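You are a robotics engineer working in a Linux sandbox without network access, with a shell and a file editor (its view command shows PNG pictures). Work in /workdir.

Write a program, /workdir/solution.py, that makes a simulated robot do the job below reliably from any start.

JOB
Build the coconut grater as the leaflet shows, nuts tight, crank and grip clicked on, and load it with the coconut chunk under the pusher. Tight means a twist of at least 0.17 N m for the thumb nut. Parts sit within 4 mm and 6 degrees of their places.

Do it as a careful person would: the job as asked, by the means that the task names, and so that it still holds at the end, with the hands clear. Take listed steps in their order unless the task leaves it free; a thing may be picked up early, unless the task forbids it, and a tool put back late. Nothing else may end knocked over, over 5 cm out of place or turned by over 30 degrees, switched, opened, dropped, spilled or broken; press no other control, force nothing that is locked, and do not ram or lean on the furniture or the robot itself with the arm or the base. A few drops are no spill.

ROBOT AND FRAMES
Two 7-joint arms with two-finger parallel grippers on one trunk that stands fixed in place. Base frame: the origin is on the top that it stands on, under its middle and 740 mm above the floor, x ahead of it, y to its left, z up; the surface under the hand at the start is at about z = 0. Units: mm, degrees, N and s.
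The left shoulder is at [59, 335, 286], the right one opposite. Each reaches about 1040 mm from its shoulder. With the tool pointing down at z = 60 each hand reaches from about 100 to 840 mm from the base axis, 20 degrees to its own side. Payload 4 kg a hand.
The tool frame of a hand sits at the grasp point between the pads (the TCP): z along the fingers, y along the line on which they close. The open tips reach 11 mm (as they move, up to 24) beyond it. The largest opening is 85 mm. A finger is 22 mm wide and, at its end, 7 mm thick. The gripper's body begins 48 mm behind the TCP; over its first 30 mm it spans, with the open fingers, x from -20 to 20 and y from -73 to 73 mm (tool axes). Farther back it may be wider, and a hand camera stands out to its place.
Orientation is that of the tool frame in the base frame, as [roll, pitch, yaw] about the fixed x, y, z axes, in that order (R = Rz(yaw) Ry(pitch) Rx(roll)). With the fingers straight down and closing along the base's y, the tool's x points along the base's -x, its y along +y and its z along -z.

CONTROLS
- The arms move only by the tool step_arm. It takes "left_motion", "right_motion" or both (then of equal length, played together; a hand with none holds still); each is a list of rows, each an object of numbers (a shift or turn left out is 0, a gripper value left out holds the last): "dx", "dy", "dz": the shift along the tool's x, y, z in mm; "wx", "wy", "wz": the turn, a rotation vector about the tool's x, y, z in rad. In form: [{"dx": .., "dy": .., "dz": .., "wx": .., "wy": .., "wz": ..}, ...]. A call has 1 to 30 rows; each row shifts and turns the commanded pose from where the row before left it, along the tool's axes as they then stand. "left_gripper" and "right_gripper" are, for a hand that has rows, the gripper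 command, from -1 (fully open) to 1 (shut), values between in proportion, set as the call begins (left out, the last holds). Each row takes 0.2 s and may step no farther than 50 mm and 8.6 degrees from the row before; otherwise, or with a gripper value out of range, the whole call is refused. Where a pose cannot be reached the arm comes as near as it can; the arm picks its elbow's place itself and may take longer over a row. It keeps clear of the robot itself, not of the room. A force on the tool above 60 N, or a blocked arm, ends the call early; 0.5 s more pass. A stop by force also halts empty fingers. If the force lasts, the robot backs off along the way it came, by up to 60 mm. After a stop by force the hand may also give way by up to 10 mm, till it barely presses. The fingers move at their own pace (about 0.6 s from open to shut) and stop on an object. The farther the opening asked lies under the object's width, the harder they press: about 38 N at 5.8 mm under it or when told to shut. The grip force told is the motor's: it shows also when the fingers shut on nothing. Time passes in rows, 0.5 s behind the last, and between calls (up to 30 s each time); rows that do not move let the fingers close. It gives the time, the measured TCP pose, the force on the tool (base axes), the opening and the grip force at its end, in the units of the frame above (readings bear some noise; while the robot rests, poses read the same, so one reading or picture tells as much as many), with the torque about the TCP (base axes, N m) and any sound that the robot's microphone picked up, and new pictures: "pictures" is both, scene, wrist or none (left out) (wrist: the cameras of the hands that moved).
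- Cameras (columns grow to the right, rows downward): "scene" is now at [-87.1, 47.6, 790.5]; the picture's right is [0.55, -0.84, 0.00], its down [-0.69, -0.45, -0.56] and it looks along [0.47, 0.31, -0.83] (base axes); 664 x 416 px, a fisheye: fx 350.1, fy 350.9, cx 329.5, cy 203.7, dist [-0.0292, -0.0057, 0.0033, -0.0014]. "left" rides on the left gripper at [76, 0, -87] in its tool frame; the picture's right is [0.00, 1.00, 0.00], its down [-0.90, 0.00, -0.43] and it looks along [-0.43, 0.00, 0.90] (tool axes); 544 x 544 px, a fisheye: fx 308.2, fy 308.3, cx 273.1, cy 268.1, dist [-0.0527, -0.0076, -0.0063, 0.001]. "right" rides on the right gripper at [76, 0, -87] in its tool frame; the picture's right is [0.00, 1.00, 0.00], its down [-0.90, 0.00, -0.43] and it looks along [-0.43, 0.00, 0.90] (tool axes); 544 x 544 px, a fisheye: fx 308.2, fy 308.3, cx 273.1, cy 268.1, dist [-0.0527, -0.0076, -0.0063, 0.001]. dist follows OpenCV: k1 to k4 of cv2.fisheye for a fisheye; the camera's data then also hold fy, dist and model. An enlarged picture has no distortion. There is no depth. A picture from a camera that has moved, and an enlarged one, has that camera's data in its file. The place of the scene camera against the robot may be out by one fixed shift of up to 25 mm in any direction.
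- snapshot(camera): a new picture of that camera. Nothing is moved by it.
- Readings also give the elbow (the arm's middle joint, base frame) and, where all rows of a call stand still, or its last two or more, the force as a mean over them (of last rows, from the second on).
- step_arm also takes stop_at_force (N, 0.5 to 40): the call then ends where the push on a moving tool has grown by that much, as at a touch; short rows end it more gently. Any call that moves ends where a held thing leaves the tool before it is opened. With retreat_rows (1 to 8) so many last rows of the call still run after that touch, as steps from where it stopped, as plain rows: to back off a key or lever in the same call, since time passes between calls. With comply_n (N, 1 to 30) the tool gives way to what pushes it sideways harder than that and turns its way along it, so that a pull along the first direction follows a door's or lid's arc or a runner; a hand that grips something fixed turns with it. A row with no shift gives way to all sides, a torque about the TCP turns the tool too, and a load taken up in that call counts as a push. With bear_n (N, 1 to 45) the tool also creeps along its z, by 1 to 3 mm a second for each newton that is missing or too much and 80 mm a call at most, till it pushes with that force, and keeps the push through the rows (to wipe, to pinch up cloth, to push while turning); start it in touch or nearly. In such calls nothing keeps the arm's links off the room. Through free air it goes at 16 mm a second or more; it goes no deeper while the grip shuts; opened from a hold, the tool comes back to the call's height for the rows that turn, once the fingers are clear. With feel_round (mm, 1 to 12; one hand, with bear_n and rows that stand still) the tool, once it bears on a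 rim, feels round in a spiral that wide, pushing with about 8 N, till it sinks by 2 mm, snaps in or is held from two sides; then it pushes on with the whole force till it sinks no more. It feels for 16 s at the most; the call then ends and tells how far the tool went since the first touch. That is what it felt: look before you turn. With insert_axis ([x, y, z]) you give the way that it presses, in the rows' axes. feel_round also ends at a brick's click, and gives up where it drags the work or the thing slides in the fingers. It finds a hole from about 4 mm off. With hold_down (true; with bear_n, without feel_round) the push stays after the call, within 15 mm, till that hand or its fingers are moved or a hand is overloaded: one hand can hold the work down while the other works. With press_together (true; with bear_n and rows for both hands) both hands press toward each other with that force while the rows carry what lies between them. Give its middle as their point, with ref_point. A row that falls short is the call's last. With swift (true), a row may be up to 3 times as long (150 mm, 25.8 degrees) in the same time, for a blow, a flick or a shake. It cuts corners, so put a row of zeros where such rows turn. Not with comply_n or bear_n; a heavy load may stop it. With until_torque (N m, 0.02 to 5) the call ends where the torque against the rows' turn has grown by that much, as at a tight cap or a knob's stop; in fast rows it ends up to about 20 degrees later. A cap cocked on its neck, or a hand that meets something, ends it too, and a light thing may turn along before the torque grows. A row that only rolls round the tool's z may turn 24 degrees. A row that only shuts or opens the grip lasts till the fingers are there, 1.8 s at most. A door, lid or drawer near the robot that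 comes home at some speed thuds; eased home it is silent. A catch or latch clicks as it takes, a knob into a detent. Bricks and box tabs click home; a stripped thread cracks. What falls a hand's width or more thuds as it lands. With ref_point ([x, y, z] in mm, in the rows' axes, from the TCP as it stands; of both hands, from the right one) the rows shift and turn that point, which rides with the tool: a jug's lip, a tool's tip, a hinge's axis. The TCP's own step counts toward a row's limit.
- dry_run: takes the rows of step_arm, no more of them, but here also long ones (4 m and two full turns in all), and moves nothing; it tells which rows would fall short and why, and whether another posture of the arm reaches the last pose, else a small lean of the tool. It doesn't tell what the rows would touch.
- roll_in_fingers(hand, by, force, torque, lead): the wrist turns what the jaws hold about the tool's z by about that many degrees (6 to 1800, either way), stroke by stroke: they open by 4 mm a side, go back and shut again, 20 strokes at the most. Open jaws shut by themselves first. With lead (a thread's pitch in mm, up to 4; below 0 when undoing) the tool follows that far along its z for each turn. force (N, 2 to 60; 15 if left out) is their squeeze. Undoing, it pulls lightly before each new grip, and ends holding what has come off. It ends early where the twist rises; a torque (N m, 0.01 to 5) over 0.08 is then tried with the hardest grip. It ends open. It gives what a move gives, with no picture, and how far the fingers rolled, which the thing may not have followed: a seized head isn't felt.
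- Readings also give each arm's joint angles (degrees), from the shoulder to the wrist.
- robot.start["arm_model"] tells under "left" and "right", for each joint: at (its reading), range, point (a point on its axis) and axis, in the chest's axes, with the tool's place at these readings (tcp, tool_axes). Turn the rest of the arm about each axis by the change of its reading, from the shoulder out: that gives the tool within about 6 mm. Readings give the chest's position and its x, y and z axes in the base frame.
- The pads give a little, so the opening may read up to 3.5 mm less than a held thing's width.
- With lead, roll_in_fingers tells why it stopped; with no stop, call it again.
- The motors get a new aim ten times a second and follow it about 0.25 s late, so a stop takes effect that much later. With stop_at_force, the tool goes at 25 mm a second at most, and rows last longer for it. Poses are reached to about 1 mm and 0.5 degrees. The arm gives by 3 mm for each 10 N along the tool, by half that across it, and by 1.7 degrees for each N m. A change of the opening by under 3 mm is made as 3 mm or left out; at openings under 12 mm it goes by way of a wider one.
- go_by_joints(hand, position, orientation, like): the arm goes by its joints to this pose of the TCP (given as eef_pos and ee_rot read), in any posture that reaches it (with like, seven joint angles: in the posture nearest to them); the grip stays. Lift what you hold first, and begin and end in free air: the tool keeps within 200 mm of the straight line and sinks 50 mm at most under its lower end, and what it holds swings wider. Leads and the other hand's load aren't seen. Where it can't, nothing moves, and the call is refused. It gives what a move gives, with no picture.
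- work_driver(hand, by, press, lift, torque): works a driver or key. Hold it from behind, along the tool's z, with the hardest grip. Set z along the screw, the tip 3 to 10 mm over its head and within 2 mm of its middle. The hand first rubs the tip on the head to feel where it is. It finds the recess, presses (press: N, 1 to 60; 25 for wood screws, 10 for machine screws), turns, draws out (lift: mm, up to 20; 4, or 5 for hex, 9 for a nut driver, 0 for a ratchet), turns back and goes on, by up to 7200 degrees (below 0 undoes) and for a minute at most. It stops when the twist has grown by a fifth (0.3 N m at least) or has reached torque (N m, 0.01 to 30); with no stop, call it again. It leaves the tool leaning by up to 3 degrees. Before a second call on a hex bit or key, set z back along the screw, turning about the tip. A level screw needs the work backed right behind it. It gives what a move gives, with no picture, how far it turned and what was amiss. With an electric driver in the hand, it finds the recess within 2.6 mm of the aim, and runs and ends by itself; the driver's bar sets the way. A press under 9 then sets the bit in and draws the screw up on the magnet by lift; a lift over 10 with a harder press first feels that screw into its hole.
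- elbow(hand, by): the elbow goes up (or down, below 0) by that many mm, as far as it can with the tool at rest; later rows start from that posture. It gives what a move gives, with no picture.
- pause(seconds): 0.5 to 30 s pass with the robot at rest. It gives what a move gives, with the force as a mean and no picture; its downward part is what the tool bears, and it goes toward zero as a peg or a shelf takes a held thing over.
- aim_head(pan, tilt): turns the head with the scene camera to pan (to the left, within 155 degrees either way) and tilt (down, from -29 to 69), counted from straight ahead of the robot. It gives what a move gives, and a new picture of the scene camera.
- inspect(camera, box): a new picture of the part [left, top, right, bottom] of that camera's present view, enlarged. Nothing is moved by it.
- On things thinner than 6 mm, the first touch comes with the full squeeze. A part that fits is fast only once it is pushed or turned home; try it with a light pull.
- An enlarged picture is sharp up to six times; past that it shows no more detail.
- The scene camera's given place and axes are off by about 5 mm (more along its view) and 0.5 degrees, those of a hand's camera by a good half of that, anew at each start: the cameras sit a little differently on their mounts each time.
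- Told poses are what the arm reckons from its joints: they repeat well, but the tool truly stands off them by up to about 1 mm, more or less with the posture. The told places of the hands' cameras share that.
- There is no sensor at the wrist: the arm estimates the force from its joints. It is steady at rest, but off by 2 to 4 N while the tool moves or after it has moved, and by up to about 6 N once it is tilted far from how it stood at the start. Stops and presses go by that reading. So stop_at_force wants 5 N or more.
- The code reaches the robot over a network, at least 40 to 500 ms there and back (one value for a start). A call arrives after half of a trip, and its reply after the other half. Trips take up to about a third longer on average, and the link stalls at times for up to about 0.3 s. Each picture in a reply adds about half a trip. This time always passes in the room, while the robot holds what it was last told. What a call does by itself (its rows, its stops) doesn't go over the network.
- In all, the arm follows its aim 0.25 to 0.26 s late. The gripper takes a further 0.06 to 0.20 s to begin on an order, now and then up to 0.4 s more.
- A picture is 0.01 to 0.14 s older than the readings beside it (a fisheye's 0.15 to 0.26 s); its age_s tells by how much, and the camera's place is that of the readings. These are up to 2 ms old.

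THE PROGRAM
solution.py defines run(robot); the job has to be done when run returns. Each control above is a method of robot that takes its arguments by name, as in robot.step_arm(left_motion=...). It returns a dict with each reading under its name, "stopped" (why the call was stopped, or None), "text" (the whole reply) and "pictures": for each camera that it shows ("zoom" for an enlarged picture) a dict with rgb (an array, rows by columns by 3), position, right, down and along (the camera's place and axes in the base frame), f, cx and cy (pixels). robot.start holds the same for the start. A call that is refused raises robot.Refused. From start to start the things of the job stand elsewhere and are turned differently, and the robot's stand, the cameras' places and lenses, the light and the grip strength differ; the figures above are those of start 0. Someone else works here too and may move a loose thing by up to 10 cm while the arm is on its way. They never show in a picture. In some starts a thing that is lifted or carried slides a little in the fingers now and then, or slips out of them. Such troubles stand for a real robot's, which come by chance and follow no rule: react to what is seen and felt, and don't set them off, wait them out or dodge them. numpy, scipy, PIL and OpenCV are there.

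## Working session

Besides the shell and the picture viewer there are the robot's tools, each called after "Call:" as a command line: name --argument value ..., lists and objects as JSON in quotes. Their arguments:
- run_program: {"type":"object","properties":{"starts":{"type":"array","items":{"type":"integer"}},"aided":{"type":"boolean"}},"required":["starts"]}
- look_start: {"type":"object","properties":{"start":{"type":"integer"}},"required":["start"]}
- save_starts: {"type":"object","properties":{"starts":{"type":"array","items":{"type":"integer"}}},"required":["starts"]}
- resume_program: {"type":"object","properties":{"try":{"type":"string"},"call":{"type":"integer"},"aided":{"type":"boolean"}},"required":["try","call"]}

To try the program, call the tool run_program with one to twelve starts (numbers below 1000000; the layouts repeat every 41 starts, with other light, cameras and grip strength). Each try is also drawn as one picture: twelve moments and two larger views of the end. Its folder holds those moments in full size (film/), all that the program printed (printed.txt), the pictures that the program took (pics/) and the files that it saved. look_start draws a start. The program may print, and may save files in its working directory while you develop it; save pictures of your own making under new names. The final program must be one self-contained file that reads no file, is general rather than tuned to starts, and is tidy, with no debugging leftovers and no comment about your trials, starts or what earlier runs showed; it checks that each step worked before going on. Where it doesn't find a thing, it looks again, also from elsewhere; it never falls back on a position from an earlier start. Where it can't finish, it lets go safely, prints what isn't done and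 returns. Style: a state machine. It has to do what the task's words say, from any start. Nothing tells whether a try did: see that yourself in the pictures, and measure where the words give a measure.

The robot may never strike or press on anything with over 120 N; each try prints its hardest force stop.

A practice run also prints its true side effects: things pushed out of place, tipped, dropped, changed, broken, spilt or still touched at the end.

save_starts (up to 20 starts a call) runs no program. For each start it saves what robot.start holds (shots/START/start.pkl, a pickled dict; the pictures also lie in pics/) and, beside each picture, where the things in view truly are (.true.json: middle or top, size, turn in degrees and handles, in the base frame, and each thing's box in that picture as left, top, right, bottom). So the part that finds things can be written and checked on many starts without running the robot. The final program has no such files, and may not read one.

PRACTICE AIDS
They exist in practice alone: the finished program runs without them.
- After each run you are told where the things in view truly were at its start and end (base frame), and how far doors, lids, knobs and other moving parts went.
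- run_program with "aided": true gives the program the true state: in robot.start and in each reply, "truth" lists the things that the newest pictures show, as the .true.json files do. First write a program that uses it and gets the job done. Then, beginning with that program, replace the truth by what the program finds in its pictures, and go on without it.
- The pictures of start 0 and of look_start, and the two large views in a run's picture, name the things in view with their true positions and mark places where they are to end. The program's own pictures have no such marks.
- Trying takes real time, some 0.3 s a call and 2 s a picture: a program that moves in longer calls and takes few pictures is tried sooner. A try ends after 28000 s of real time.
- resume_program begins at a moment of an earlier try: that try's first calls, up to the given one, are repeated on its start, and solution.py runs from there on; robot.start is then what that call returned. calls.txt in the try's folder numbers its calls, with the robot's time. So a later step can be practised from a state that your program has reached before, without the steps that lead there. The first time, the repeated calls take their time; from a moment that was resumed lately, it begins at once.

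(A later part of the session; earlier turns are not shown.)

```bash
cd /workdir && cat src/f_arm.py src/g_plan.py src/h_scene.py
```

```text
# ----------------------------------------------------------------------------
# Moving an arm and looking through its camera.
# ----------------------------------------------------------------------------

class Link:
    """The robot and its latest readings."""

    def __init__(self, robot):
        self.robot, self.readings = robot, dict(robot.start)

    def call(self, control, **arguments):
        reply = getattr(self.robot, control)(**arguments)
        self.readings.update(reply)
        return reply


def between(A, B, shares):
    """Poses on the straight way from A to B."""
    twist = to_twist(inverse(A) @ B)
    return [A @ from_twist(share * twist) for share in shares]


def eased(A, B, stride):
    """Rows of at most stride mm and a few degrees from A to B, starting and ending gently."""
    distance, angle = gap(A, B)
    count = math.ceil(max(distance / stride, angle / 4.5, 1e-3))
    weights = np.array([0.5] + [1.0] * (count - 1) + [0.35, 0.15])
    return between(A, B, np.cumsum(weights) / weights.sum())


def paced(A, B, stride):
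    count = math.ceil(max(gap(A, B)[0] / stride, gap(A, B)[1] / 3, 1e-3))
    return between(A, B, np.arange(1, count + 1) / count)


class Arm:
    def __init__(self, link, side):
        self.link, self.side = link, side
        self.chain = Chain(link.readings, side)
        self.aim = self.tool
        self.lens = View(link.readings['pictures'][side])
        self.camera = inverse(self.tool) @ self.lens.told
        self.mount = np.eye(4)
        self.load = np.zeros((0, 4))
        self.rest = np.radians([0, -15, 0, 68, 0, 92, 0]) * self.chain.signs

    def reading(self, name):
        return np.array(self.link.readings[f'{self.side}_{name}'], float)

    @property
    def tool(self):
        return pose(self.reading('eef_pos'), Rotation.from_euler('xyz', self.reading('ee_rot'), degrees=True).as_matrix())

    @property
    def joints(self):
        return np.radians(self.reading('joint angles'))

    @property
    def width(self):
        return float(np.clip(self.reading('grip_width'), 0, OPEN))

    @property
    def force(self):
        return self.reading('wrist_force')

    @property
    def resting(self):
        return bool(np.abs(self.joints - self.rest).max() < 0.2)

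    def spheres(self):
        return np.concatenate([hand_spheres(self.width), self.load])

    def follow(self, poses, width=None, **options):
        """Goes through the poses, one a row. Tells why the arm was stopped, if it was."""
        if width is not None:
            options[f'{self.side}_gripper'] = float(np.clip(1 - 2 * width / OPEN, -1, 1))
        for first in range(0, len(poses), 30):
            rows = []
            for T in poses[first:first + 30]:
                twist = to_twist(inverse(self.aim) @ T).round(7)
                rows.append(dict(zip(('dx', 'dy', 'dz', 'wx', 'wy', 'wz'), twist.tolist())))
                self.aim = T
            stopped = self.link.call('step_arm', **{f'{self.side}_motion': rows}, **options)['stopped']
            if stopped:
                self.aim = self.tool
                return stopped
        return None

    def glide(self, *targets, stride=28.0, width=None):
        """Goes through free air, straight from target to target."""
        poses = [T for A, B in zip((self.aim, *targets), targets) for T in eased(A, B, stride)]
        stopped = self.follow(poses + poses[-1:], width)
        if stopped or gap(self.tool, targets[-1])[0] > 4:
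            self.aim = self.tool
            raise Mishap(f'the {self.side} arm did not get through')

    def feel(self, target, force, stride=5.0):
        """Goes slowly toward the target; tells whether something stopped it."""
        return bool(self.follow(paced(self.aim, target, stride), stop_at_force=force))

    def set_jaws(self, width):
        self.follow([self.aim] * 3, width)

    def go(self, goal):
        """Goes straight to a posture by the joints, in legs so short that the robot keeps to that way."""
        start = self.joints
        count = math.ceil((np.abs(goal - start) / np.radians((40, 40, 40, 40, 40, 40, 80))).max())
        for joints in np.linspace(start, goal, count + 1)[1:]:
            T = self.chain.forward(joints[None])[0][0]
            angles = Rotation.from_matrix(T[:3, :3]).as_euler('xyz', degrees=True)
            try:
                stopped = self.link.call('go_by_joints', hand=self.side, position=T[:3, 3].tolist(),
                                         orientation=angles.tolist(), like=np.degrees(joints).tolist())['stopped']
            except self.link.robot.Refused:
                return False
            self.aim = self.tool
            if stopped:
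                raise Mishap(f'the {self.side} arm was stopped on its way')
            if np.abs(self.joints - joints).max() > 0.2:
                return False
        return True

    def look(self, points):
        """An enlarged picture that holds these points."""
        self.lens.pose = self.tool @ self.camera @ self.mount
        pixels = np.clip(self.lens.project(points), 0, self.lens.size - 1)
        side = int(np.clip(np.ptp(pixels, axis=0).max() + 24, 110, self.lens.size.min()))
        corner = np.clip((pixels.min(0) + pixels.max(0) - side) // 2, 0, self.lens.size - side).astype(int)
        reply = self.link.call('inspect', camera=self.side, box=[*corner.tolist(), *(corner + side).tolist()])
        view = View(reply['pictures']['zoom'], self.mount)
        view.screens = apply(self.tool, np.concatenate([linkage(self.width), Shape(pads(self.width)).triangles]))
        return view

    def calibrate(self):
        """Finds how the camera sits on the hand from where it sees the open pads."""
        shape = Shape(pads(float(self.reading('grip_width'))))
        self.mount = np.eye(4)
        view = self.look(apply(self.tool, shape.corners))
        view.screens = apply(self.tool, linkage(self.width))
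        seen, score = locate([view], shape, self.tool, (2.5, 2.5, 2.5, 0.25, 0.25, 0.25), view.told)
        if score > 0.6:
            self.mount = inverse(view.told) @ self.tool @ inverse(seen) @ view.told
        return score > 0.6


class Mishap(Exception):
    """Something did not go as planned."""


# ----------------------------------------------------------------------------
# Planning: which hand takes a part how, and the way from posture to posture.
# ----------------------------------------------------------------------------

@dataclass
class Postures:
    """Postures from which an arm can follow paths: which path, the joints at its ends, the price."""
    path: np.ndarray
    first: np.ndarray
    last: np.ndarray
    price: np.ndarray


def sweep(paths, stride=14.0):
    """Paths (count, keys, 4, 4) with poses added between their keys, which differ little in turn."""
    legs = []
    for k in range(paths.shape[1] - 1):
        A, B = paths[:, k, None], paths[:, k + 1, None]
        count = math.ceil(np.linalg.norm((B - A)[..., :3, 3], axis=-1).max() / stride) + 1
        legs.append(A + np.linspace(0, 1, count)[:, None, None] * (B - A))
    return np.concatenate(legs, 1)


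def placed(spheres, tools):
    return spheres[:, :3] @ np.swapaxes(tools[..., :3, :3], -1, -2) + tools[..., None, :3, 3]


def room_for(paths, spheres, solids):
    """The least clearance of spheres that ride along each path."""
    centres = placed(spheres, sweep(paths))
    return solids.clearance(centres.reshape(-1, len(spheres), 3), spheres[:, 3], 25).reshape(len(paths), -1).min(1)


def above_table(paths, spheres):
    return (placed(spheres, paths)[..., 2] - spheres[:, 3]).min((1, 2))


def arm_clearance(chain, tools, links, solids):
    """How far the links are from the room and the table, and the hand from the upper arm."""
    hand = placed(np.array([(0, 0, -20, 0), (0, 0, -120, 0), (70, 0, -130, 0)]), tools)
    own = np.linalg.norm(hand[:, :, None] - links[:, None, :3], axis=3).min((1, 2)) - 125
    return np.minimum.reduce([solids.clearance(links, chain.radii), (links[..., 2] - chain.radii).min(1), own])


def postures(arm, paths, prices, solids, most=120):
    """Finds and prices the postures for the cheapest paths."""
    chain = arm.chain
    chosen = np.argsort(prices)[:most]
    chosen = chosen[np.isfinite(prices[chosen])]
    if not len(chosen):
        return Postures(chosen, np.zeros((0, 7)), np.zeros((0, 7)), np.zeros(0))
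    index, joints = chain.seeds(paths[chosen, 0])
    path, first, price = chosen[index], None, np.zeros(len(index))
    for k in range(paths.shape[1] if len(path) else 0):
        joints, arrived, links = chain.track(joints, paths[path, k])
        here = chain.strain(joints) + crowding(arm_clearance(chain, paths[path, k], links, solids) - 8, 45)
        price = np.maximum(price, np.where(arrived & (chain.margin(joints) > 6), here, np.inf))
        first = joints if first is None else first
    good = np.isfinite(price)
    return Postures(path[good], (joints if first is None else first)[good], joints[good], price[good] + prices[path[good]])


def effort(a, b):
    """A price for the joint travel from each of the postures a to each of b."""
    return (np.abs(a[:, None] - b) * (1.0, 1.0, 0.8, 0.8, 0.4, 0.5, 0.25)).sum(2) * 0.3


def leg_prices(arm, starts, ends, solids):
    """Prices moves of the joints from starts to ends; one that the robot would not make directly is barred."""
    chain, spheres = arm.chain, arm.spheres()
    count = int(np.clip(np.abs(ends - starts).max() * 10, 8, 30))
    shares = np.linspace(0, 1, count)[:, None]
    joints = starts[:, None] + shares * (ends - starts)[:, None]
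    tools, points, _ = chain.forward(joints.reshape(-1, 7))
    centres = placed(spheres, tools)
    clearance = np.minimum.reduce([solids.clearance(centres, spheres[:, 3]), (centres[..., 2] - spheres[:, 3]).min(1),
                                   arm_clearance(chain, tools, chain.link_spheres(points), solids)])
    clearance = clearance.reshape(len(starts), count)
    at_ends = clearance[:, :1] + shares.T * (clearance[:, -1:] - clearance[:, :1])
    needed = np.minimum(at_ends - 5, 20)
    way = tools[:, :3, 3].reshape(len(starts), count, 3)
    stray = np.linalg.norm(way - (way[:, :1] + shares * (way[:, -1:] - way[:, :1])), axis=2).max(1)
    sink = np.minimum(way[:, 0, 2], way[:, -1, 2]) - way[..., 2].min(1)
    price = 1 + 0.3 * np.abs(ends - starts).max(1) + 6 * (np.maximum(1 - clearance / 50, 0) ** 2).mean(1)
    return np.where((clearance > needed).all(1) & (stray < 170) & (sink < 35), price, np.inf)


def waypoints(arm, start, goal):
    """Postures between two others, with the hand raised or drawn toward the free middle of the room."""
    chain = arm.chain
    shares = np.linspace(0, 1, 5)[:, None]
    joints = start + shares * (goal - start)
    tools = chain.forward(joints)[0]
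    line = tools[0, :3, 3] + shares * (tools[-1, :3, 3] - tools[0, :3, 3])
    middle = np.array([360, 0.45 * chain.points[0, 1], 430])
    raised = np.column_stack([line[:, :2], np.maximum(line[:, 2] + 90, 350)])
    targets = np.tile(tools, (3, 1, 1))
    targets[:, :3, 3] = np.concatenate([raised, (raised + middle) / 2, np.tile(middle, (5, 1))])
    found, arrived, _ = chain.track(np.tile(joints, (3, 1)), targets, 8)
    found = np.concatenate([joints[1:-1], found[arrived]])
    return found[chain.margin(found) > 8]


def route(arm, start, goal, solids):
    """The postures by which the arm gets from start to goal, or None."""
    if leg_prices(arm, start[None], goal[None], solids)[0] < 3.2:
        return [goal]
    nodes = np.concatenate([start[None], waypoints(arm, start, goal), goal[None]])
    prices = np.full((len(nodes),) * 2, np.inf)
    prices[0, 1:] = leg_prices(arm, np.tile(start, (len(nodes) - 1, 1)), nodes[1:], solids)
    prices[1:-1, -1] = leg_prices(arm, nodes[1:-1], np.tile(goal, (len(nodes) - 2, 1)), solids)
    if min(prices[0, -1], (prices[0] + prices[:, -1]).min()) > 6:
        for k in range(1, len(nodes) - 1):
            prices[k, 1:-1] = leg_prices(arm, np.tile(nodes[k], (len(nodes) - 2, 1)), nodes[1:-1], solids)
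    totals, before = dijkstra(np.where(np.isfinite(prices), prices, 0), indices=0, return_predecessors=True)
    if not np.isfinite(totals[-1]):
        return None
    way = [len(nodes) - 1]
    while before[way[0]] > 0:
        way.insert(0, before[way[0]])
    return list(nodes[way])


# ----------------------------------------------------------------------------
# What is known about the table: the furniture, the parts and their places.
# ----------------------------------------------------------------------------

@dataclass(eq=False)
class Part:
    """A part, with its seat on its host and the way (in the host's frame) and length of its travel there."""
    kind: Kind
    host: 'Part' = None
    seat: np.ndarray = None
    travel: float = 0.0
    way: np.ndarray = field(default_factory=lambda: -Z)
    fastening: str = 'rests'
    turns: list = None
    pose: np.ndarray = None
    fitted: bool = False

    @property
    def target(self):
        return self.host.pose @ self.seat

    @property
    def inward(self):
        return self.host.pose[:3, :3] @ self.way


def leaflet():
    """The parts in the order of the leaflet's steps."""
    kinds = make_kinds()
    base = Part(kinds['base'], fitted=True)
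    bowl = Part(kinds['bowl'], base, shift(-33, 0, 16), 5)
    post = Part(kinds['post'], base, shift(40, 0, 16), 30)
    pin = Part(kinds['pin'], base, shift(40, -21.5, 31.5) @ turn(X, 90), 51, Y)
    cradle = Part(kinds['cradle'], post, shift(0, 0, 85), 16)
    drum = Part(kinds['drum'], cradle, shift(-34, 0, 48.8) @ turn(Y, 90), 25)
    hood = Part(kinds['hood'], cradle, shift(0, 0, 49.5), 25)
    nuts = [Part(kinds['nut'], cradle, shift(0, y, 57.5), 12.5, fastening='screws', turns=about_z(2)) for y in (-56, 56)]
    crank = Part(kinds['crank'], drum, shift(0, 0, 78.5), 14, fastening='clicks', turns=about_z(4)[1::2])
    grip = Part(kinds['grip'], crank, shift(70, 0, 8.5), 23, fastening='clicks')
    chunk = Part(kinds['chunk'], hood, shift(0, 0, 24.5), 54, fastening='drops')
    pusher = Part(kinds['pusher'], hood, shift(0, 0, 48.2), 30)
    return [base, bowl, post, pin, cradle, drum, hood, *nuts, crank, grip, chunk, pusher]


class Scene:
    def __init__(self):
        self.parts = leaflet()
        self.furniture = Solids()
        self.clutter = Solids()

    def furnish(self, left, right, front):
        """Sets up the walls beside the table's edges, the leaflets and the robot's own stand."""
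        self.furniture = Solids().add(np.eye(4), [
            box((-900, left, -100), (1100, left + 200, 1600)), box((-900, right - 200, -100), (1100, right, 1600)),
            box((front + 190, -900, -100), (1200, 900, 1600)),
            rod(52, 0, 25), rod(30, 0, 800), box((-20, -30, 0), (70, 30, 110)),
            *(rod(r, bottom, top, 60, y) for y in (330, -330) for r, bottom, top in ((48, 0, 230), (56, 230, 340)))])
        self.furniture.add(shift(front) @ turn(Y, 26.6), [box((0, -900, -20), (120, 900, 300))])

    def solids(self, chosen):
        solids = Solids()
        for part in self.parts:
            if part.pose is not None and chosen(part):
                solids.add(part.pose, part.kind.solids)
        return solids

    def around(self, but=None):
        """All that stands round the grater."""
        return self.furniture + self.clutter + self.solids(lambda p: not p.fitted and p is not but)

    def built(self, but=None):
        return self.solids(lambda p: p.fitted and p is not but)

    def screened(self, view, *shown):
        """The view, knowing that parts near the ones shown may hide them."""
        middle = apply(shown[0].pose, shown[0].kind.shape.middle)
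        near = [p for p in self.parts if p.pose is not None and p not in shown
                and np.linalg.norm(p.pose[:3, 3] - middle) < 260]
        twin = copy.copy(view)
        twin.screens = np.concatenate([view.screens] + [apply(p.pose, p.kind.shape.triangles) for p in near])
        return twin


def arm_solids(arm, joints):
    chain = arm.chain
    tools, points, _ = chain.forward(joints[None])
    balls = [*zip(chain.link_spheres(points)[0], chain.radii),
             *zip(apply(tools[0], [(0, 0, -30), (0, 0, -130), (70, 0, -130)]), (70, 60, 50))]
    return Solids().add(np.eye(4), [rod(r, z - r, z + r, x, y) for (x, y, z), r in balls])
```

```bash
cd /workdir && cat src/i_choice.py src/k_job.py dev/hook.py dev/build.py dev/fake.py dev/util.py dev/e1.py dev/e8.py dev/e11.py dev/load.py dev/t8.py
```

```text
# ----------------------------------------------------------------------------
# Choosing a grasp that suits both the fetching of a part and its fitting.
# ----------------------------------------------------------------------------

LOOK = shift(0, 0, -105)
HOVER = shift(-20, 0, -65)
LEAD_IN = 9.0
DROP = 39.5


@dataclass
class Plan:
    """A hand, its grasp, which of the part's like sides it is used on, and the posture to begin from."""
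    arm: Arm
    grasp: Grasp
    turned: np.ndarray
    joints: np.ndarray
    price: float


def lifted(tool):
    return moved(tool, max(70, 210 - tool[2, 3]) * Z)


def fetch_path(tool):
    return np.array([tool @ LOOK, tool, lifted(tool)])


def fit_path(part, tool):
    """The tool's poses for the fitting: hovering, about to enter, letting go, drawn back."""
    home = part.target @ tool
    before = moved(home, -part.inward * (part.travel + LEAD_IN))
    if part.fastening == 'drops':
        home = moved(home, -part.inward * DROP)
    return np.array([before @ HOVER, before, home, home @ LOOK])


def path_prices(paths, grasp, load, carrying, around, built):
    """Prices paths by the room that they leave the hand, and its load between the keys carrying."""
    hand = hand_spheres(grasp.opening)
    prices = np.where(np.minimum(above_table(paths, hand), above_table(paths, hand_spheres(grasp.width))) > 0.3, 0.0, np.inf)
    for spheres, keys, solids, wanted in ((hand, slice(None), around, 20), (hand, slice(None), built, 5),
                                          (load, carrying, around, 10)):
        live = np.flatnonzero(np.isfinite(prices))
        if len(live):
            prices[live] += 2 * crowding(room_for(paths[live, keys], spheres, solids), wanted)
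    return prices


def fetch_choices(scene, part, grasp):
    turns = np.array(part.kind.symmetries)
    paths = np.array([fetch_path(part.pose @ turned @ grasp.tool) for turned in turns])
    load = cover(part.kind.solids, inverse(grasp.tool))
    return turns, paths, path_prices(paths, grasp, load, slice(1, 3), scene.around(part), scene.built())


def fit_choices(scene, part, grasp, held):
    turns = np.array(part.turns or part.kind.symmetries)
    paths = np.array([fit_path(part, turned @ inverse(held)) for turned in turns])
    load = cover(part.kind.solids, held)
    return turns, paths, path_prices(paths, grasp, load, slice(0, 3), scene.around(part), scene.built())


def gathered(choices, grasps):
    """The choices for several grasps as one: turns, paths, prices, and the grasp of each."""
    turns, paths, prices = (np.concatenate(column) for column in zip(*choices))
    which = np.repeat(np.arange(len(choices)), [len(choice[0]) for choice in choices])
    return turns, paths, prices + np.array([grasp.cost / 2 for grasp in grasps])[which], which


def fetch_plans(scene, part, arms):
    """Ways to fetch a part from which it can also be fitted, the best first."""
    grasps = part.kind.grasps
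    turns, paths, prices, which = gathered([fetch_choices(scene, part, g) for g in grasps], grasps)
    _, fit_paths, fit_prices, fit_which = gathered([fit_choices(scene, part, g, inverse(g.tool)) for g in grasps], grasps)
    prices[~np.isin(which, fit_which[np.isfinite(fit_prices)])] = np.inf
    fit_prices[~np.isin(fit_which, which[np.isfinite(prices)])] = np.inf
    plans = []
    for arm, other in (arms, arms[::-1]):
        solids = scene.around(part) + scene.built() + arm_solids(other, other.rest)
        fetch, fitting = postures(arm, paths, prices, solids), postures(arm, fit_paths, fit_prices, solids)
        if not len(fetch.path) or not len(fitting.path):
            continue
        onward = np.where(which[fetch.path, None] == fit_which[fitting.path], effort(fetch.last, fitting.first) + fitting.price, np.inf)
        totals = fetch.price + onward.min(1) + effort(arm.joints[None], fetch.first)[0] + (0.0 if other.resting else 0.7)
        plans += [Plan(arm, grasps[which[fetch.path[k]]], turns[fetch.path[k]], fetch.first[k], totals[k])
                  for k in np.argsort(totals)[:6] if np.isfinite(totals[k])]
    return sorted(plans, key=lambda plan: plan.price)


def fit_plans(scene, part, arm, grasp, held, solids):
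    """Ways to fit the part that the arm holds, the best first."""
    turns, paths, prices = fit_choices(scene, part, grasp, held)
    fitting = postures(arm, paths, prices, solids)
    totals = fitting.price + effort(arm.joints[None], fitting.first)[0]
    return [Plan(arm, grasp, turns[fitting.path[k]], fitting.first[k], totals[k]) for k in np.argsort(totals)[:8]]


# ----------------------------------------------------------------------------
# The job, as a state machine.
# ----------------------------------------------------------------------------

class State(Enum):
    SURVEY = auto()
    CHOOSE = auto()
    APPROACH = auto()
    GRASP = auto()
    CARRY = auto()
    ALIGN = auto()
    INSERT = auto()
    RELEASE = auto()
    VERIFY = auto()
    FINISH = auto()
    DONE = auto()


def corners(part, T=None):
    return apply(part.pose if T is None else T, part.kind.shape.corners)


class Job:
    def __init__(self, robot):
        self.link = Link(robot)
        self.arms = [Arm(self.link, side) for side in ('left', 'right')]
        self.scene = Scene()
        self.part = self.plan = self.held = None

    def run(self, state=State.SURVEY):
        while state is not State.DONE:
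            state = getattr(self, state.name.lower())()

    @property
    def arm(self):
        return self.plan.arm

    def other(self, arm):
        return self.arms[arm is self.arms[0]]

    def obstacles(self, arm):
        other = self.other(arm)
        carried = self.part if self.held is not None else None
        return self.scene.around(carried) + self.scene.built(carried) + arm_solids(other, other.joints)

    def travel(self, arm, joints):
        """Takes the arm to a posture, if there is a way."""
        way = route(arm, arm.joints, joints, self.obstacles(arm))
        return way is not None and all(arm.go(posture) for posture in way)

    def park(self, arm):
        if not arm.resting and not self.travel(arm, arm.rest):
            raise Mishap(f'the {arm.side} arm finds no way to its rest')

    def sight(self, view, part, spread):
        """Refines the pose of a part that stands still; tells how well it matches the picture."""
        found, score = locate([self.scene.screened(view, part)], part.kind.shape, part.pose, spread)
        if score > 0.45:
            part.pose = found
        return score

    def choose(self):
        self.part = next((part for part in self.scene.parts if not part.fitted), None)
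        return State.FINISH if self.part is None else State.APPROACH

    def approach(self):
        part = self.part
        for plan in fetch_plans(self.scene, part, self.arms):
            self.park(self.other(plan.arm))
            if self.travel(plan.arm, plan.joints):
                self.plan = plan
                part.pose = part.pose @ plan.turned
                return State.GRASP
        raise Mishap(f'no way to reach the {part.kind.label}')

    def grasp(self):
        part, arm, grasp = self.part, self.arm, self.plan.grasp
        arm.set_jaws(grasp.opening)
        upright = part.kind.turned and abs(part.pose[2, 2]) > 0.9
        self.sight(arm.look(corners(part)), part, (3, 3, 0.6, 0, 0, 0 if upright else 5))
        tool = part.pose @ grasp.tool
        arm.glide(tool @ shift(0, 0, -48))
        if arm.feel(tool, 10):
            raise Mishap('the fingers met something')
        arm.set_jaws(0)
        self.held = inverse(arm.tool) @ part.pose
        arm.load = cover(part.kind.solids, self.held)
        arm.glide(lifted(arm.aim))
        return State.CARRY

    def carry(self):
        arm = self.arm
        for plan in fit_plans(self.scene, self.part, arm, self.plan.grasp, self.held, self.obstacles(arm)):
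            if self.travel(arm, plan.joints):
                self.plan = plan
                return State.ALIGN
        raise Mishap(f'no way to carry the {self.part.kind.label}')

    def align(self):
        part, arm = self.part, self.arm
        part.pose = arm.tool @ self.held
        near = [*corners(part), *corners(part, part.target), *corners(part.host)]
        view = arm.look(near)
        pinch = arm.tool @ shift(0, 0, tip_reach(arm.width) - 8)
        part.pose, _ = locate([self.scene.screened(view, part)], part.kind.shape, part.pose, (1.5, 0.7, 0.8, 1, 2, 1), pinch)
        self.held = inverse(arm.tool) @ part.pose
        self.sight(view, part.host, (1.5, 1.5, 0.6, 0.3, 0.3, 1))
        return State.INSERT

    def insert(self):
        part, arm = self.part, self.arm
        home = part.target @ self.plan.turned @ inverse(self.held)
        arm.glide(moved(home, -part.inward * (part.travel + LEAD_IN)))
        arm.feel(moved(home, part.inward * 2), 10, 3.5)
        return State.RELEASE

    def release(self):
        part, arm = self.part, self.arm
        part.pose = arm.tool @ self.held
        arm.aim, tool = arm.aim, arm.tool
        arm.follow([tool] * 2)
        arm.set_jaws(self.plan.grasp.opening)
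        self.held, arm.load = None, np.zeros((0, 4))
        arm.glide(tool @ LOOK)
        return State.VERIFY

    def verify(self):
        part, arm = self.part, self.arm
        part.pose = part.target
        self.sight(arm.look(corners(part)), part, (2, 2, 2, 1, 1, 0 if part.kind.turned else 2))
        part.fitted = True
        return State.CHOOSE

    def finish(self):
        for arm in self.arms:
            self.park(arm)
        return State.DONE


def run(robot):
    Job(robot).run()

# ================= dev hook =================
import pickle, base64, traceback, time as _time, zlib
from PIL import Image
np.set_printoptions(precision=1,suppress=True,linewidth=200)
DEV=dict(calls=0,pics=0,link=None,log=[],verbose=True)
def P(*a): print('[%d %.0fs]'%(DEV['calls'],DEV['link'].readings['time']),*a)
def show(T):
    return '%s rpy%s'%(T[:3,3].round(1),Rotation.from_matrix(T[:3,:3]).as_euler('xyz',degrees=True).round(1))
def delta(A,B):
    return 'd%s r%s'%((B[:3,3]-A[:3,3]).round(1),np.degrees(Rotation.from_matrix(B[:3,:3]@A[:3,:3].T).as_rotvec()).round(1))
_call=Link.call
def call(self,control,**a):
    t0=self.readings['time']; q0={h:np.array(self.readings[h+'_joint angles']) for h in('left','right')}
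    try: r=_call(self,control,**a)
    except Exception as e:
        P('REFUSED',control,e); raise
    DEV['calls']+=1
    if control=='go_by_joints':
        h=a['hand']; q=np.array(r[h+'_joint angles'])
        if DEV['verbose'] or r['stopped'] or abs(q-a['like']).max()>4: P('  go',h,'dq %.0f'%abs(q-q0[h]).max(),'t %.1f'%(r['time']-t0),'off %.1f'%abs(q-a['like']).max(),q.round(),r['stopped'] or '')
    elif control=='step_arm':
        for h in('left','right'):
          if h+'_motion' in a:
            extra=[l for l in r['text'].split('\n') if not l.startswith(('time','left_','right_','chest','head','left joints','right joints'))]
            if extra or r['stopped'] or (DEV['verbose'] and (len(a)>1)):
                P('  step',h,len(a[h+'_motion']),{k:round(v,2) if isinstance(v,float) else v for k,v in a.items() if 'motion' not in k},'pos',r[h+'_eef_pos'],'F',r[h+'_wrist_force'],'w',r[h+'_grip_width'],r[h+'_grip_force'],extra)
    elif control not in('inspect','snapshot','aim_head'):
        h=a.get('hand','left')
        P('  ',control,a,'pos',r[h+'_eef_pos'],r[h+'_ee_rot'],'F',r[h+'_wrist_force'],'w',r[h+'_grip_width'],[l for l in r['text'].split('\n') if not l.startswith(('time','left_','right_','chest','head','left joints','right joints'))])
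    return r
Link.call=call
def overlay(view,items):
    im=view.rgb.copy()
    for shape,T,col in items:
        p,_,s=shape.outline(apply(inverse(T),view.eye),700); w=apply(T,p); w=w[unhidden(w,view.eye,view.screens)]
        for u in view.project(w):
            if 0<=u[0]<im.shape[1]-1 and 0<=u[1]<im.shape[0]-1: im[int(round(u[1])),int(round(u[0]))]=col
    return im
_locate=locate
def locate(views,shape,guess,spread,frame=None,**k):
    T,s=_locate(views,shape,guess,spread,frame,**k)
    job=DEV.get('job'); name=next((p.kind.label for p in job.scene.parts if p.kind.shape is shape),'other').split()[-1]
    if not DEV.get('quiet'):
        DEV['pics']+=1
        P('  locate',name,'%.2f'%s,delta(guess,T),'#%d'%DEV['pics'])
        Image.fromarray(overlay(views[0],[(shape,T,(0,0,255))])).save('L%03d_%s.jpg'%(DEV['pics'],name),quality=88)
    return T,s
def save_state(job,state):
    parts=job.scene.parts
    d=dict(state=state.name,calls=DEV['calls'],parts=[{k:v for k,v in vars(p).items() if k in('pose','fitted','rest','tries')} for p in parts],
        furniture=job.scene.furniture.entries,clutter=job.scene.clutter.entries,
        arms=[{k:v for k,v in vars(a).items() if k in('aim','mount','load','camera')} for a in job.arms],held=job.held,
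        part=job.part and parts.index(job.part),
        plan=job.plan and (job.arms.index(job.plan.arm),vars(job.plan.grasp),job.plan.turned,job.plan.joints))
    pickle.dump(d,open('state_%04d.pkl'%DEV['calls'],'wb'))
def load_state(job,d):
    parts=job.scene.parts
    for p,v in zip(parts,d['parts']): vars(p).update(v)
    for a,v in zip(job.arms,d['arms']): vars(a).update(v)
    job.scene.furniture=Solids(d['furniture']); job.scene.clutter=Solids(d['clutter']); job.held=d['held']
    job.part=None if d['part'] is None else parts[d['part']]
    if d['plan']: job.plan=Plan(job.arms[d['plan'][0]],Grasp(**d['plan'][1]),d['plan'][2],d['plan'][3],0)
    DEV['calls']=d['calls']
    return State[d['state']]
def wrap_states(cls):
    for st in State:
        n=st.name.lower()
        if hasattr(cls,n):
            def make(f,st):
                def g(self):
                    save_state(self,st); P(st.name,self.part.kind.label if self.part else '')
                    if DEV.get('stop') and DEV['stop'](self,st): return State.DONE
                    return f(self)
                return g
            setattr(cls,n,make(getattr(cls,n),st))
class Resumed:
    def __init__(s,robot,first):
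        s.__dict__['r']=robot; s.__dict__['start']={**first,**robot.start,'pictures':first['pictures']}
    def __getattr__(s,n): return getattr(s.r,n)
def run(robot):
    cls=globals().get('DevJob',Job); wrap_states(cls)
    blob=globals().get('BLOB') and pickle.loads(zlib.decompress(base64.b64decode(BLOB)))
    if blob: robot=Resumed(robot,blob['first'])
    else:
        first=dict(robot.start); first['pictures']={k:{**v,'rgb':np.zeros_like(v['rgb'])} for k,v in first['pictures'].items()}; first.pop('truth',None)
        pickle.dump(first,open('first.pkl','wb'))
    job=cls(robot); DEV['job']=job; DEV['link']=job.link
    if blob: pickle.dump(blob['first'],open('first.pkl','wb'))
    t=_time.process_time()
    try:
        if blob:
            st=load_state(job,blob['state'])
            if hasattr(job,'resumed'): st=job.resumed(st) or st
            job.run(st)
        else: job.run()
    except Exception: print(traceback.format_exc()[-1500:])
    P('end; cpu %.0f s'%(_time.process_time()-t))
"""build.py [exp.py] [run:call]  -> solution.py ; no args = final program"""
import sys,glob,pickle,base64,zlib
src=''.join(open(f).read() for f in sorted(glob.glob('/workdir/src/*.py')))
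args=sys.argv[1:]
if args:
    src+=open('/workdir/dev/hook.py').read()
    for a in args:
        if a.endswith('.py'): src+='\n'+open('/workdir/dev/'+a).read()
        elif ':' in a:
            r,c=a.split(':'); d=glob.glob(f'/workdir/runs/{int(r):03d}_*')[0]
            blob=dict(first=pickle.load(open(d+'/first.pkl','rb')),state=pickle.load(open(f'{d}/state_{int(c):04d}.pkl','rb')))
            print(d,blob['state']['state'],blob['state']['part'])
            src+='\nBLOB=%r\n'%base64.b64encode(zlib.compress(pickle.dumps(blob))).decode()
compile(src,'solution.py','exec')
open('/workdir/solution.py','w').write(src); print(len(src.split('\n')),'lines')
# offline helpers: a scene from start 0's fitted poses, arms without a robot
class FakeRobot:
    class Refused(Exception): pass
    def __init__(s,start): s.start=start
def start0_poses(sc):
    P=sc.parts; k=lambda i:P[i].kind
    up=lambda x,y,a=0:shift(x,y,0)@turn(Z,a)
    poses=[up(435,200.1,-91.1),up(436.9,444.1),up(529.1,353,112.4),up(160.3,171)@k(3).rests[0]@turn(Y,180),up(294.7,297.4,20.1),up(387.5,-48.5),up(261.2,448,122.9),
      up(367.3,56.3),up(304,-87),up(257,7.3,54.3)@k(9).rests[0],up(208.9,-0.2,-66)@k(10).rests[0],up(530.7,202.7,-72),up(465.2,1,170.9)]
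    for p,T in zip(P,poses): p.pose=T
def dev_room(sc,nx,ny):
    sc.furnish(ny+722,ny-322,nx+215)
    sc.clutter=Solids().add(shift(nx,ny),[box((-42,-172,0),(82,-48,162)),rod(14,0,22),rod(17,0,53,70,0),box((-172,-87,0),(-68,17,23)),rod(17,0,55,-110,-180),box((-45,-255,0),(55,-215,40))])
def camera_at(arm,eye,target,up=Z):
    a=unit(np.subtract(target,eye)); d=unit(-(up-a*(a@up))); C=pose(eye,np.column_stack([np.cross(d,a),d,a]))
    return C@inverse(arm.camera)
def reach(job,arm,tools):
    paths=np.array([[T] for T in tools]); sol=job.obstacles(arm)
    c=room_for(np.concatenate([paths,paths],1),arm.spheres(),sol)
    ps=postures(arm,paths,crowding(c,20),sol)
    tot=ps.price+effort(arm.joints[None],ps.first)[0]
    for k in np.argsort(tot)[:4]:
        if job.travel(arm,ps.first[k]): return True
    P('cannot reach'); return False
class DevJob(Job):
    def survey(self):
        start0_poses(self.scene); dev_room(self.scene,380,-170)
        for a in self.arms:
            self.park(a); a.calibrate(); P(a.side,to_twist(a.mount)[:3])
        return State.CHOOSE
DEV['stop']=lambda job,st: job.part is job.scene.parts[7] and st is State.INSERT
def tr(job,*names):
    return [(t['name'][-4:],t.get('centre'),t.get('yaw'),t.get('tilt')) for t in job.link.readings.get('truth',[]) if any(n in t['name'] for n in names) and t['centre'][2]>20]
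class DevJob(Job):
    def resumed(self,st):
        DEV["verbose"]=False; DEV["calls"]=233
        arm=self.arm; eye=self.other(arm); arm.aim=arm.tool; eye.aim=eye.tool
        self.held=None; arm.load=np.zeros((0,4)); self.part.pose=self.part.target; self.part.fitted=True
        arm.glide(arm.aim@turn(Z,7)); arm.glide(arm.aim@LOOK)
        self.park(eye)
        return State.CHOOSE
    def insert(self):
        part, arm = self.part, self.arm
        if part.fastening!='screws': return super().insert()
        home=part.target@self.plan.turned@inverse(self.held)
        at=lambda a,h:moved(home@turn(Z,a),h*Z)
        arm.glide(at(-30,part.travel+LEAD_IN))
        arm.feel(at(-30,2),7,2.5); h=arm.tool[2,3]-home[2,3]; P('h',h)
        if h>8: raise Mishap('missed')
        h-=1.5
        arm.follow([at(a,h) for a in (-30,-30,-20,-10,0,10,20,30)])
        stops=0
        for k in range(55):
            arm.follow([at(a,h) for a in(30,10,-10,-30)] if not stops else [arm.aim]+between(arm.aim,at(-30,h),(1/3,2/3,1)),32)
            if k<34: arm.follow([at(a,h) for a in(-30,-10,10,30)],21.5); continue
            if stops==2:
                arm.follow([at(a,h) for a in(-30,-20,-10,0,10,20,30)],0); break
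            st=arm.follow([at(a,h) for a in(-30,-20,-10,0,10,20,30)],0,until_torque=0.22)
            stops=stops+1 if st else 0
            self.link.call('snapshot',camera=arm.side)
            P(k,bool(st),'a %.1f'%np.degrees(to_twist(inverse(home)@arm.tool)[5]),tr(self,'thumb','hood'))
        self.link.call('snapshot',camera=arm.side); P(tr(self,'thumb','hood','base'))
        arm.follow([arm.aim]+between(arm.aim,at(0,h),(1/2,1)),32)
        return State.RELEASE
DEV['stop']=lambda job,st: job.part is job.scene.parts[9] and st is State.INSERT
def tr(job,*names):
    return [(t['name'][-4:],t.get('centre'),t.get('yaw'),t.get('tilt')) for t in job.link.readings.get('truth',[]) if any(n in t['name'] for n in names) and t['centre'][2]>20]
def snap(arm,name,pts=None,cam=None):
    v=arm.look(apply(arm.tool,[(-15,-25,0),(15,25,0),(0,0,70),(20,0,60)]) if pts is None else pts); Image.fromarray(v.rgb).save('S%03d_%s.jpg'%(DEV['calls'],name),quality=90); return v
class DevJob(Job):
    def resumed(self,st):
        DEV['verbose']=False
        part,arm=self.part,self.arm; arm.aim=arm.tool
        home=part.target@self.plan.turned@inverse(self.held); way=part.inward
        def note(name):
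            r=self.link.call('snapshot',camera='scene')
            P(name,'depth %.1f'%((arm.tool[:3,3]-home[:3,3])@way),arm.force,arm.reading('ee_rot'),tr(self,'crank','drum','base'))
        a=arm.aim
        for k in range(1,9):
            arm.follow([moved(a,way*3*k)]*3); note(k)
        arm.follow(paced(arm.aim,moved(a,-way*17),5)*1+[moved(a,-way*17)]*2); note('back'); snap(arm,'back')
        return State.DONE
import glob,pickle,json,time,sys,os
for f in sorted(glob.glob('/workdir/src/*.py')): exec(compile(open(f).read(),f,'exec'))
from PIL import Image
np.set_printoptions(precision=2,suppress=True,linewidth=200)
def overlay(view,items,up=1,col=(0,0,255)):
    im=cv2.resize(view.rgb,None,fx=up,fy=up,interpolation=cv2.INTER_CUBIC)
    for shape,T in items:
        p,_,s=shape.outline(apply(inverse(T),view.eye),900); w=apply(T,p); w=w[unhidden(w,view.eye,view.screens)]
        for u in (view.project(w)+0.5)*up-0.5:
            if 0<=u[0]<im.shape[1]-1 and 0<=u[1]<im.shape[0]-1: im[int(round(u[1])),int(round(u[0]))]=col
    return im
def sheet(ims,fn,cols=4,size=544):
    ims=[cv2.resize(i,(size,size),interpolation=cv2.INTER_AREA) if i.shape[:2]!=(size,size) else i for i in ims]
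    while len(ims)%cols: ims.append(ims[0]*0)
    Image.fromarray(np.vstack([np.hstack(ims[i:i+cols]) for i in range(0,len(ims),cols)])).save(fn)
exec(open('/workdir/dev/load.py').read()); exec(open('/workdir/dev/fake.py').read())
link=Link(FakeRobot(pickle.load(open('shots/0/start.pkl','rb')))); arms=[Arm(link,'left'),Arm(link,'right')]
sc=Scene(); start0_poses(sc); dev_room(sc,380,-170)
def setj(a,q): link.readings[a.side+'_joint angles']=np.degrees(q)
for a in arms:
    o=arms[a is arms[0]]
    t=time.time(); r=route(a,a.joints,a.rest,sc.around()+sc.built()+arm_solids(o,o.joints)); print('park',a.chain.forward(a.rest[None])[0][0][:3,3],r and len(r),time.time()-t); setj(a,a.rest)
for p in sc.parts[1:]:
    t=time.time(); plans=fetch_plans(sc,p,arms); t1=time.time()-t
    if not plans: print(p.kind.label,'NO PLAN'); p.pose=p.target; p.fitted=True; continue
    pl=plans[0]; a=pl.arm; o=arms[a is arms[0]]; setj(o,o.rest)
    G=p.pose@pl.turned@pl.grasp.tool
    t=time.time(); r=route(a,a.joints,pl.joints,sc.around()+sc.built()+arm_solids(o,o.joints))
    print(f'{p.kind.label:14s}',a.side,'%.1f'%pl.price,'t %.1f %.1f'%(t1,time.time()-t),'z',G[:3,2],'x',G[:3,0],np.degrees(pl.joints).round(),r and len(r))
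    q=a.chain.track(a.chain.track(pl.joints[None],G[None])[0],lifted(G)[None])[0][0]; setj(a,q)
    a.load=cover(p.kind.solids,inverse(pl.grasp.tool)); sol=sc.around(p)+sc.built()+arm_solids(o,o.joints)
    fp=fit_plans(sc,p,a,pl.grasp,inverse(pl.grasp.tool),sol)[0]; t=time.time(); r=route(a,q,fp.joints,sol); G=p.target@fp.turned@pl.grasp.tool
    print(' '*14,'  fit %.1f'%fp.price,'t %.1f'%(time.time()-t),'    z',G[:3,2],'x',G[:3,0],np.degrees(fp.joints).round(),r and len(r))
    a.load=np.zeros((0,4)); setj(a,a.chain.track(fp.joints[None],(G@LOOK)[None])[0][0])
    p.pose=p.target; p.fitted=True
start0_poses(sc)
for p in sc.parts[1:]: p.fitted=False
for i in (3,9,10):
    p=sc.parts[i]
    for g in p.kind.grasps:
        T=p.pose@g.tool; path=np.array([fetch_path(T)])
        if T[2,2]<0: print(p.kind.label,T[:3,2],T[:3,0],above_table(path,hand_spheres(g.width)),room_for(path,hand_spheres(g.opening),sc.around(p)),fetch_choices(sc,p,g)[2].min())
```

```bash
cd /workdir && ls pics shots shots/0 shots/0/pics start0/pics runs/029_start0 | head -150; cat dev/ortho.py dev/sheet.py; cat shots/0/pics/000_scene.true.json | head -c 5000
```

```text
pics:
a.jpg
a.png
b.jpg
b.png
c.jpg
leaf0.png
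leaf1.png
leaf2.png
starts.png
v_base.jpg
v_bowl.jpg
v_chunk.jpg
v_cradle.jpg
v_crank.jpg
v_drum.jpg
v_grip.jpg
v_hood.jpg
v_nut.jpg
v_pin.jpg
v_post.jpg
v_pusher.jpg

runs/029_start0:
S361_back.jpg
calls.txt
film
film.png
first.pkl
pics
printed.txt
solution.py

shots:
0
1
10
11
2
3
4
5
6
7
8
9

shots/0:
pics
start.pkl

shots/0/pics:
000_left.json
000_left.png
000_left.true.json
000_right.json
000_right.png
000_right.true.json
000_scene.json
000_scene.png
000_scene.true.json

start0/pics:
000_left.json
000_left.png
000_right.json
000_right.png
000_scene.json
000_scene.png
import pickle
for f in ('a_geom','b_shapes','d_view'): exec(open(f'/workdir/src/{f}.py').read())
from PIL import Image
def ortho(v,res=2.5):
    xs=np.arange(900,-200,-res); ys=np.arange(750,-750,-res)
    P=np.stack([*np.meshgrid(xs,ys,indexing='ij'),np.zeros((len(xs),len(ys)))],-1)
    im=cv2.remap(v.rgb,v.project(P).astype(np.float32),None,cv2.INTER_LINEAR)
    for x in range(-200,901,100):
        cv2.line(im,(0,int((900-x)/res)),(im.shape[1],int((900-x)/res)),(0,200,255),1); cv2.putText(im,str(x),(0,int((900-x)/res)),0,0.35,(255,0,255))
    for y in range(-700,751,100):
        cv2.line(im,(int((750-y)/res),0),(int((750-y)/res),im.shape[0]),(0,200,255),1); cv2.putText(im,str(y),(int((750-y)/res),12),0,0.35,(255,0,255))
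    return im
ims=[]
for s,c in ((2,'scene'),(5,'scene'),(10,'scene'),(2,'left'),(0,'left'),(7,'left')):
    d=pickle.load(open(f'/workdir/shots/{s}/start.pkl','rb')); ims.append(ortho(View(d['pictures'][c])))
Image.fromarray(np.vstack([np.hstack(ims[:3]),np.hstack(ims[3:])])).save('/workdir/pics/a.png')
import sys,glob,cv2,numpy as np
fs=[f for a in sys.argv[3:] for f in sorted(glob.glob(a))]
cols,size=int(sys.argv[1]),int(sys.argv[2]); ims=[]
for f in fs:
    i=cv2.imread(f); s=size/max(i.shape[:2]); i=cv2.resize(i,None,fx=s,fy=s,interpolation=cv2.INTER_AREA)
    c=np.zeros((size,size,3),np.uint8); c[:i.shape[0],:i.shape[1]]=i[:size,:size]
    cv2.putText(c,f.split('/')[-1][:-4],(3,14),0,0.45,(255,0,255),1); ims.append(c)
while len(ims)%cols: ims.append(ims[0]*0)
cv2.imwrite('/workdir/pics/a.jpg',np.vstack([np.hstack(ims[i:i+cols]) for i in range(0,len(ims),cols)]),[1,88]); print(len(fs))
{"time_s": 0.0, "things": [{"name": "green grater base", "centre": [435.0, 199.0, 23.0], "size": [190.0, 120.0, 46.0], "yaw": -91.0, "tilt": 0, "foot_top_z": [0.0, 46.0], "box": [344, 174, 425, 240]}, {"name": "white catch bowl", "centre": [437.0, 444.0, 21.0], "size": [86.0, 86.0, 43.0], "yaw": -155.0, "tilt": 0, "foot_top_z": [0.0, 43.0], "box": [295, 146, 325, 174]}, {"name": "square post", "centre": [529.0, 353.0, 51.0], "size": [28.0, 28.0, 101.0], "yaw": 112.0, "tilt": 0, "foot_top_z": [0.0, 101.0], "box": [348, 134, 362, 163]}, {"name": "lock pin", "centre": [160.0, 156.0, 9.0], "size": [18.0, 71.0, 18.0], "yaw": 180.0, "tilt": 0, "foot_top_z": [0.0, 18.0], "box": [331, 285, 359, 306]}, {"name": "drum cradle", "centre": [295.0, 297.0, 35.0], "size": [56.0, 132.0, 70.0], "yaw": 20.0, "tilt": 0, "foot_top_z": [0.0, 70.0], "box": [298, 205, 353, 233]}, {"name": "grater drum", "centre":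 [388.0, -48.0, 46.0], "size": [50.0, 50.0, 92.0], "yaw": 17.0, "tilt": 0, "foot_top_z": [0.0, 93.0], "box": [450, 246, 476, 273]}, {"name": "feed hood", "centre": [261.0, 448.0, 39.0], "size": [56.0, 132.0, 78.0], "yaw": 123.0, "tilt": 0, "foot_top_z": [0.0, 78.0], "box": [259, 185, 283, 232]}, {"name": "coconut chunk", "centre": [531.0, 202.0, 12.0], "size": [24.0, 24.0, 24.0], "yaw": -72.0, "tilt": 0, "foot_top_z": [0.0, 24.0], "box": [396, 173, 406, 185]}, {"name": "wooden pusher", "centre": [465.0, 2.0, 35.0], "size": [32.0, 32.0, 69.0], "yaw": 171.0, "tilt": 0, "foot_top_z": [0.0, 69.0], "box": [446, 216, 467, 240]}, {"name": "thumb nut", "centre": [304.0, -87.0, 12.0], "size": [25.0, 24.0, 24.0], "yaw": -47.0, "tilt": 0, "foot_top_z": [0.0, 24.0], "box": [456, 290, 469, 302]}, {"name": "thumb nut", "centre": [367.0, 57.0, 12.0], "size": [25.0, 24.0, 24.0], "yaw": -145.0, "tilt": 0, "foot_top_z": [0.0, 24.0], "box": [417, 242, 429, 254]}, {"name": "grater crank", "centre": [289.0, 26.0, 11.0], "size": [90.0, 24.0, 32.0], "yaw": 54.0, "tilt": 88, "foot_top_z": [-4.0, 25.0], "box": [404, 264, 430, 300]}, {"name": "crank grip", "centre": [188.0, -9.0, 11.0], "size": [24.0, 24.0, 45.0], "yaw": 24.0, "tilt": 88, "foot_top_z": [-1.0, 24.0], "box": [408, 311, 419, 332]}, {"name": "brass top nut", "centre": [380.0, -170.0, 11.0], "size": [27.0, 26.0, 21.0], "yaw": -90.0, "tilt": 0, "foot_top_z": [0.0, 21.0], "box": [493, 282, 505, 293]}, {"name": "rusty cone", "centre": [450.0, -170.0, 26.0], "size": [32.0, 30.0, 52.0], "yaw": -90.0, "tilt": 0, "foot_top_z": [0.0, 52.0], "box": [501, 255, 518, 273]}, {"name": "scrap tin", "centre": [260.0, -205.0, 11.0], "size": [100.0, 100.0, 22.0], "yaw": -90.0, "tilt": 0, "foot_top_z": [0.0, 22.0], "box": [468, 303, 521, 363]}]}
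```

View /workdir/start0/pics/000_scene.png

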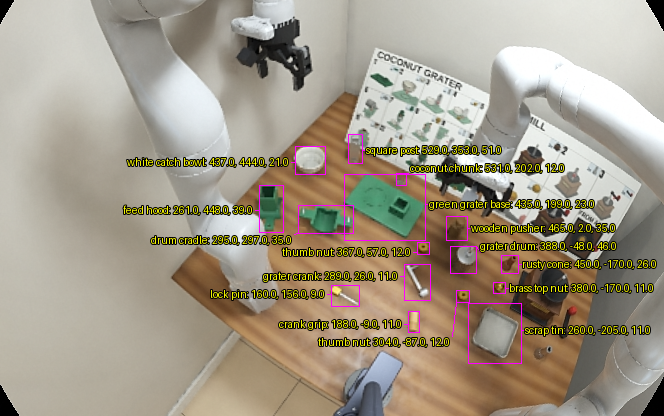

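View /workdir/pics/leaf0.png

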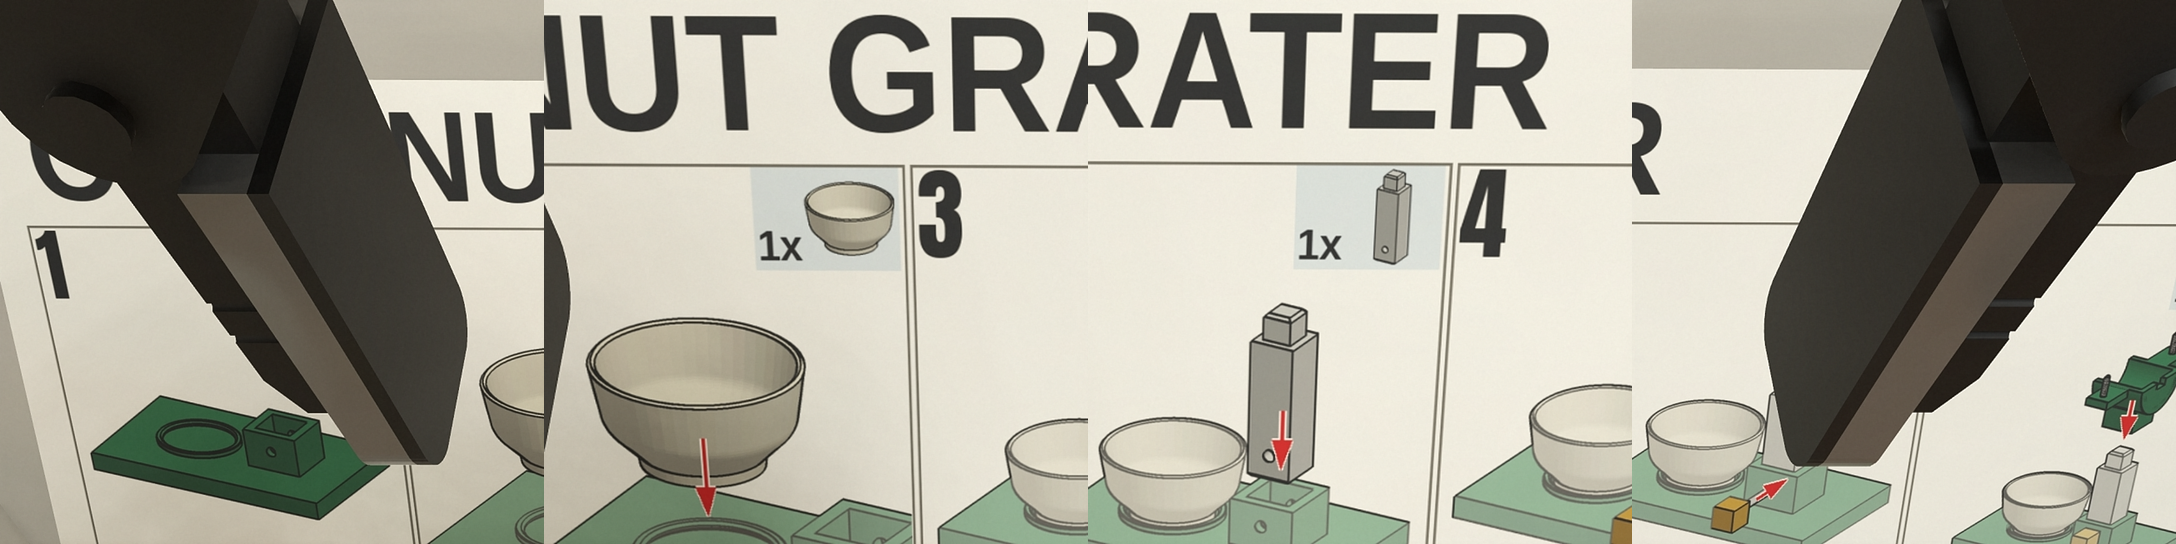

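```bash
cd /workdir && python3 dev/sheet.py 3 664 'shots/[0-9]/pics/000_scene.png' 'shots/1?/pics/000_scene.png' && python3 -c "
import cv2
i=cv2.imread('pics/a.jpg'); import numpy as np
cv2.imwrite('pics/a.jpg',np.vstack([i[k*664:k*664+416] for k in range(4)]))"
```

```text
12
```

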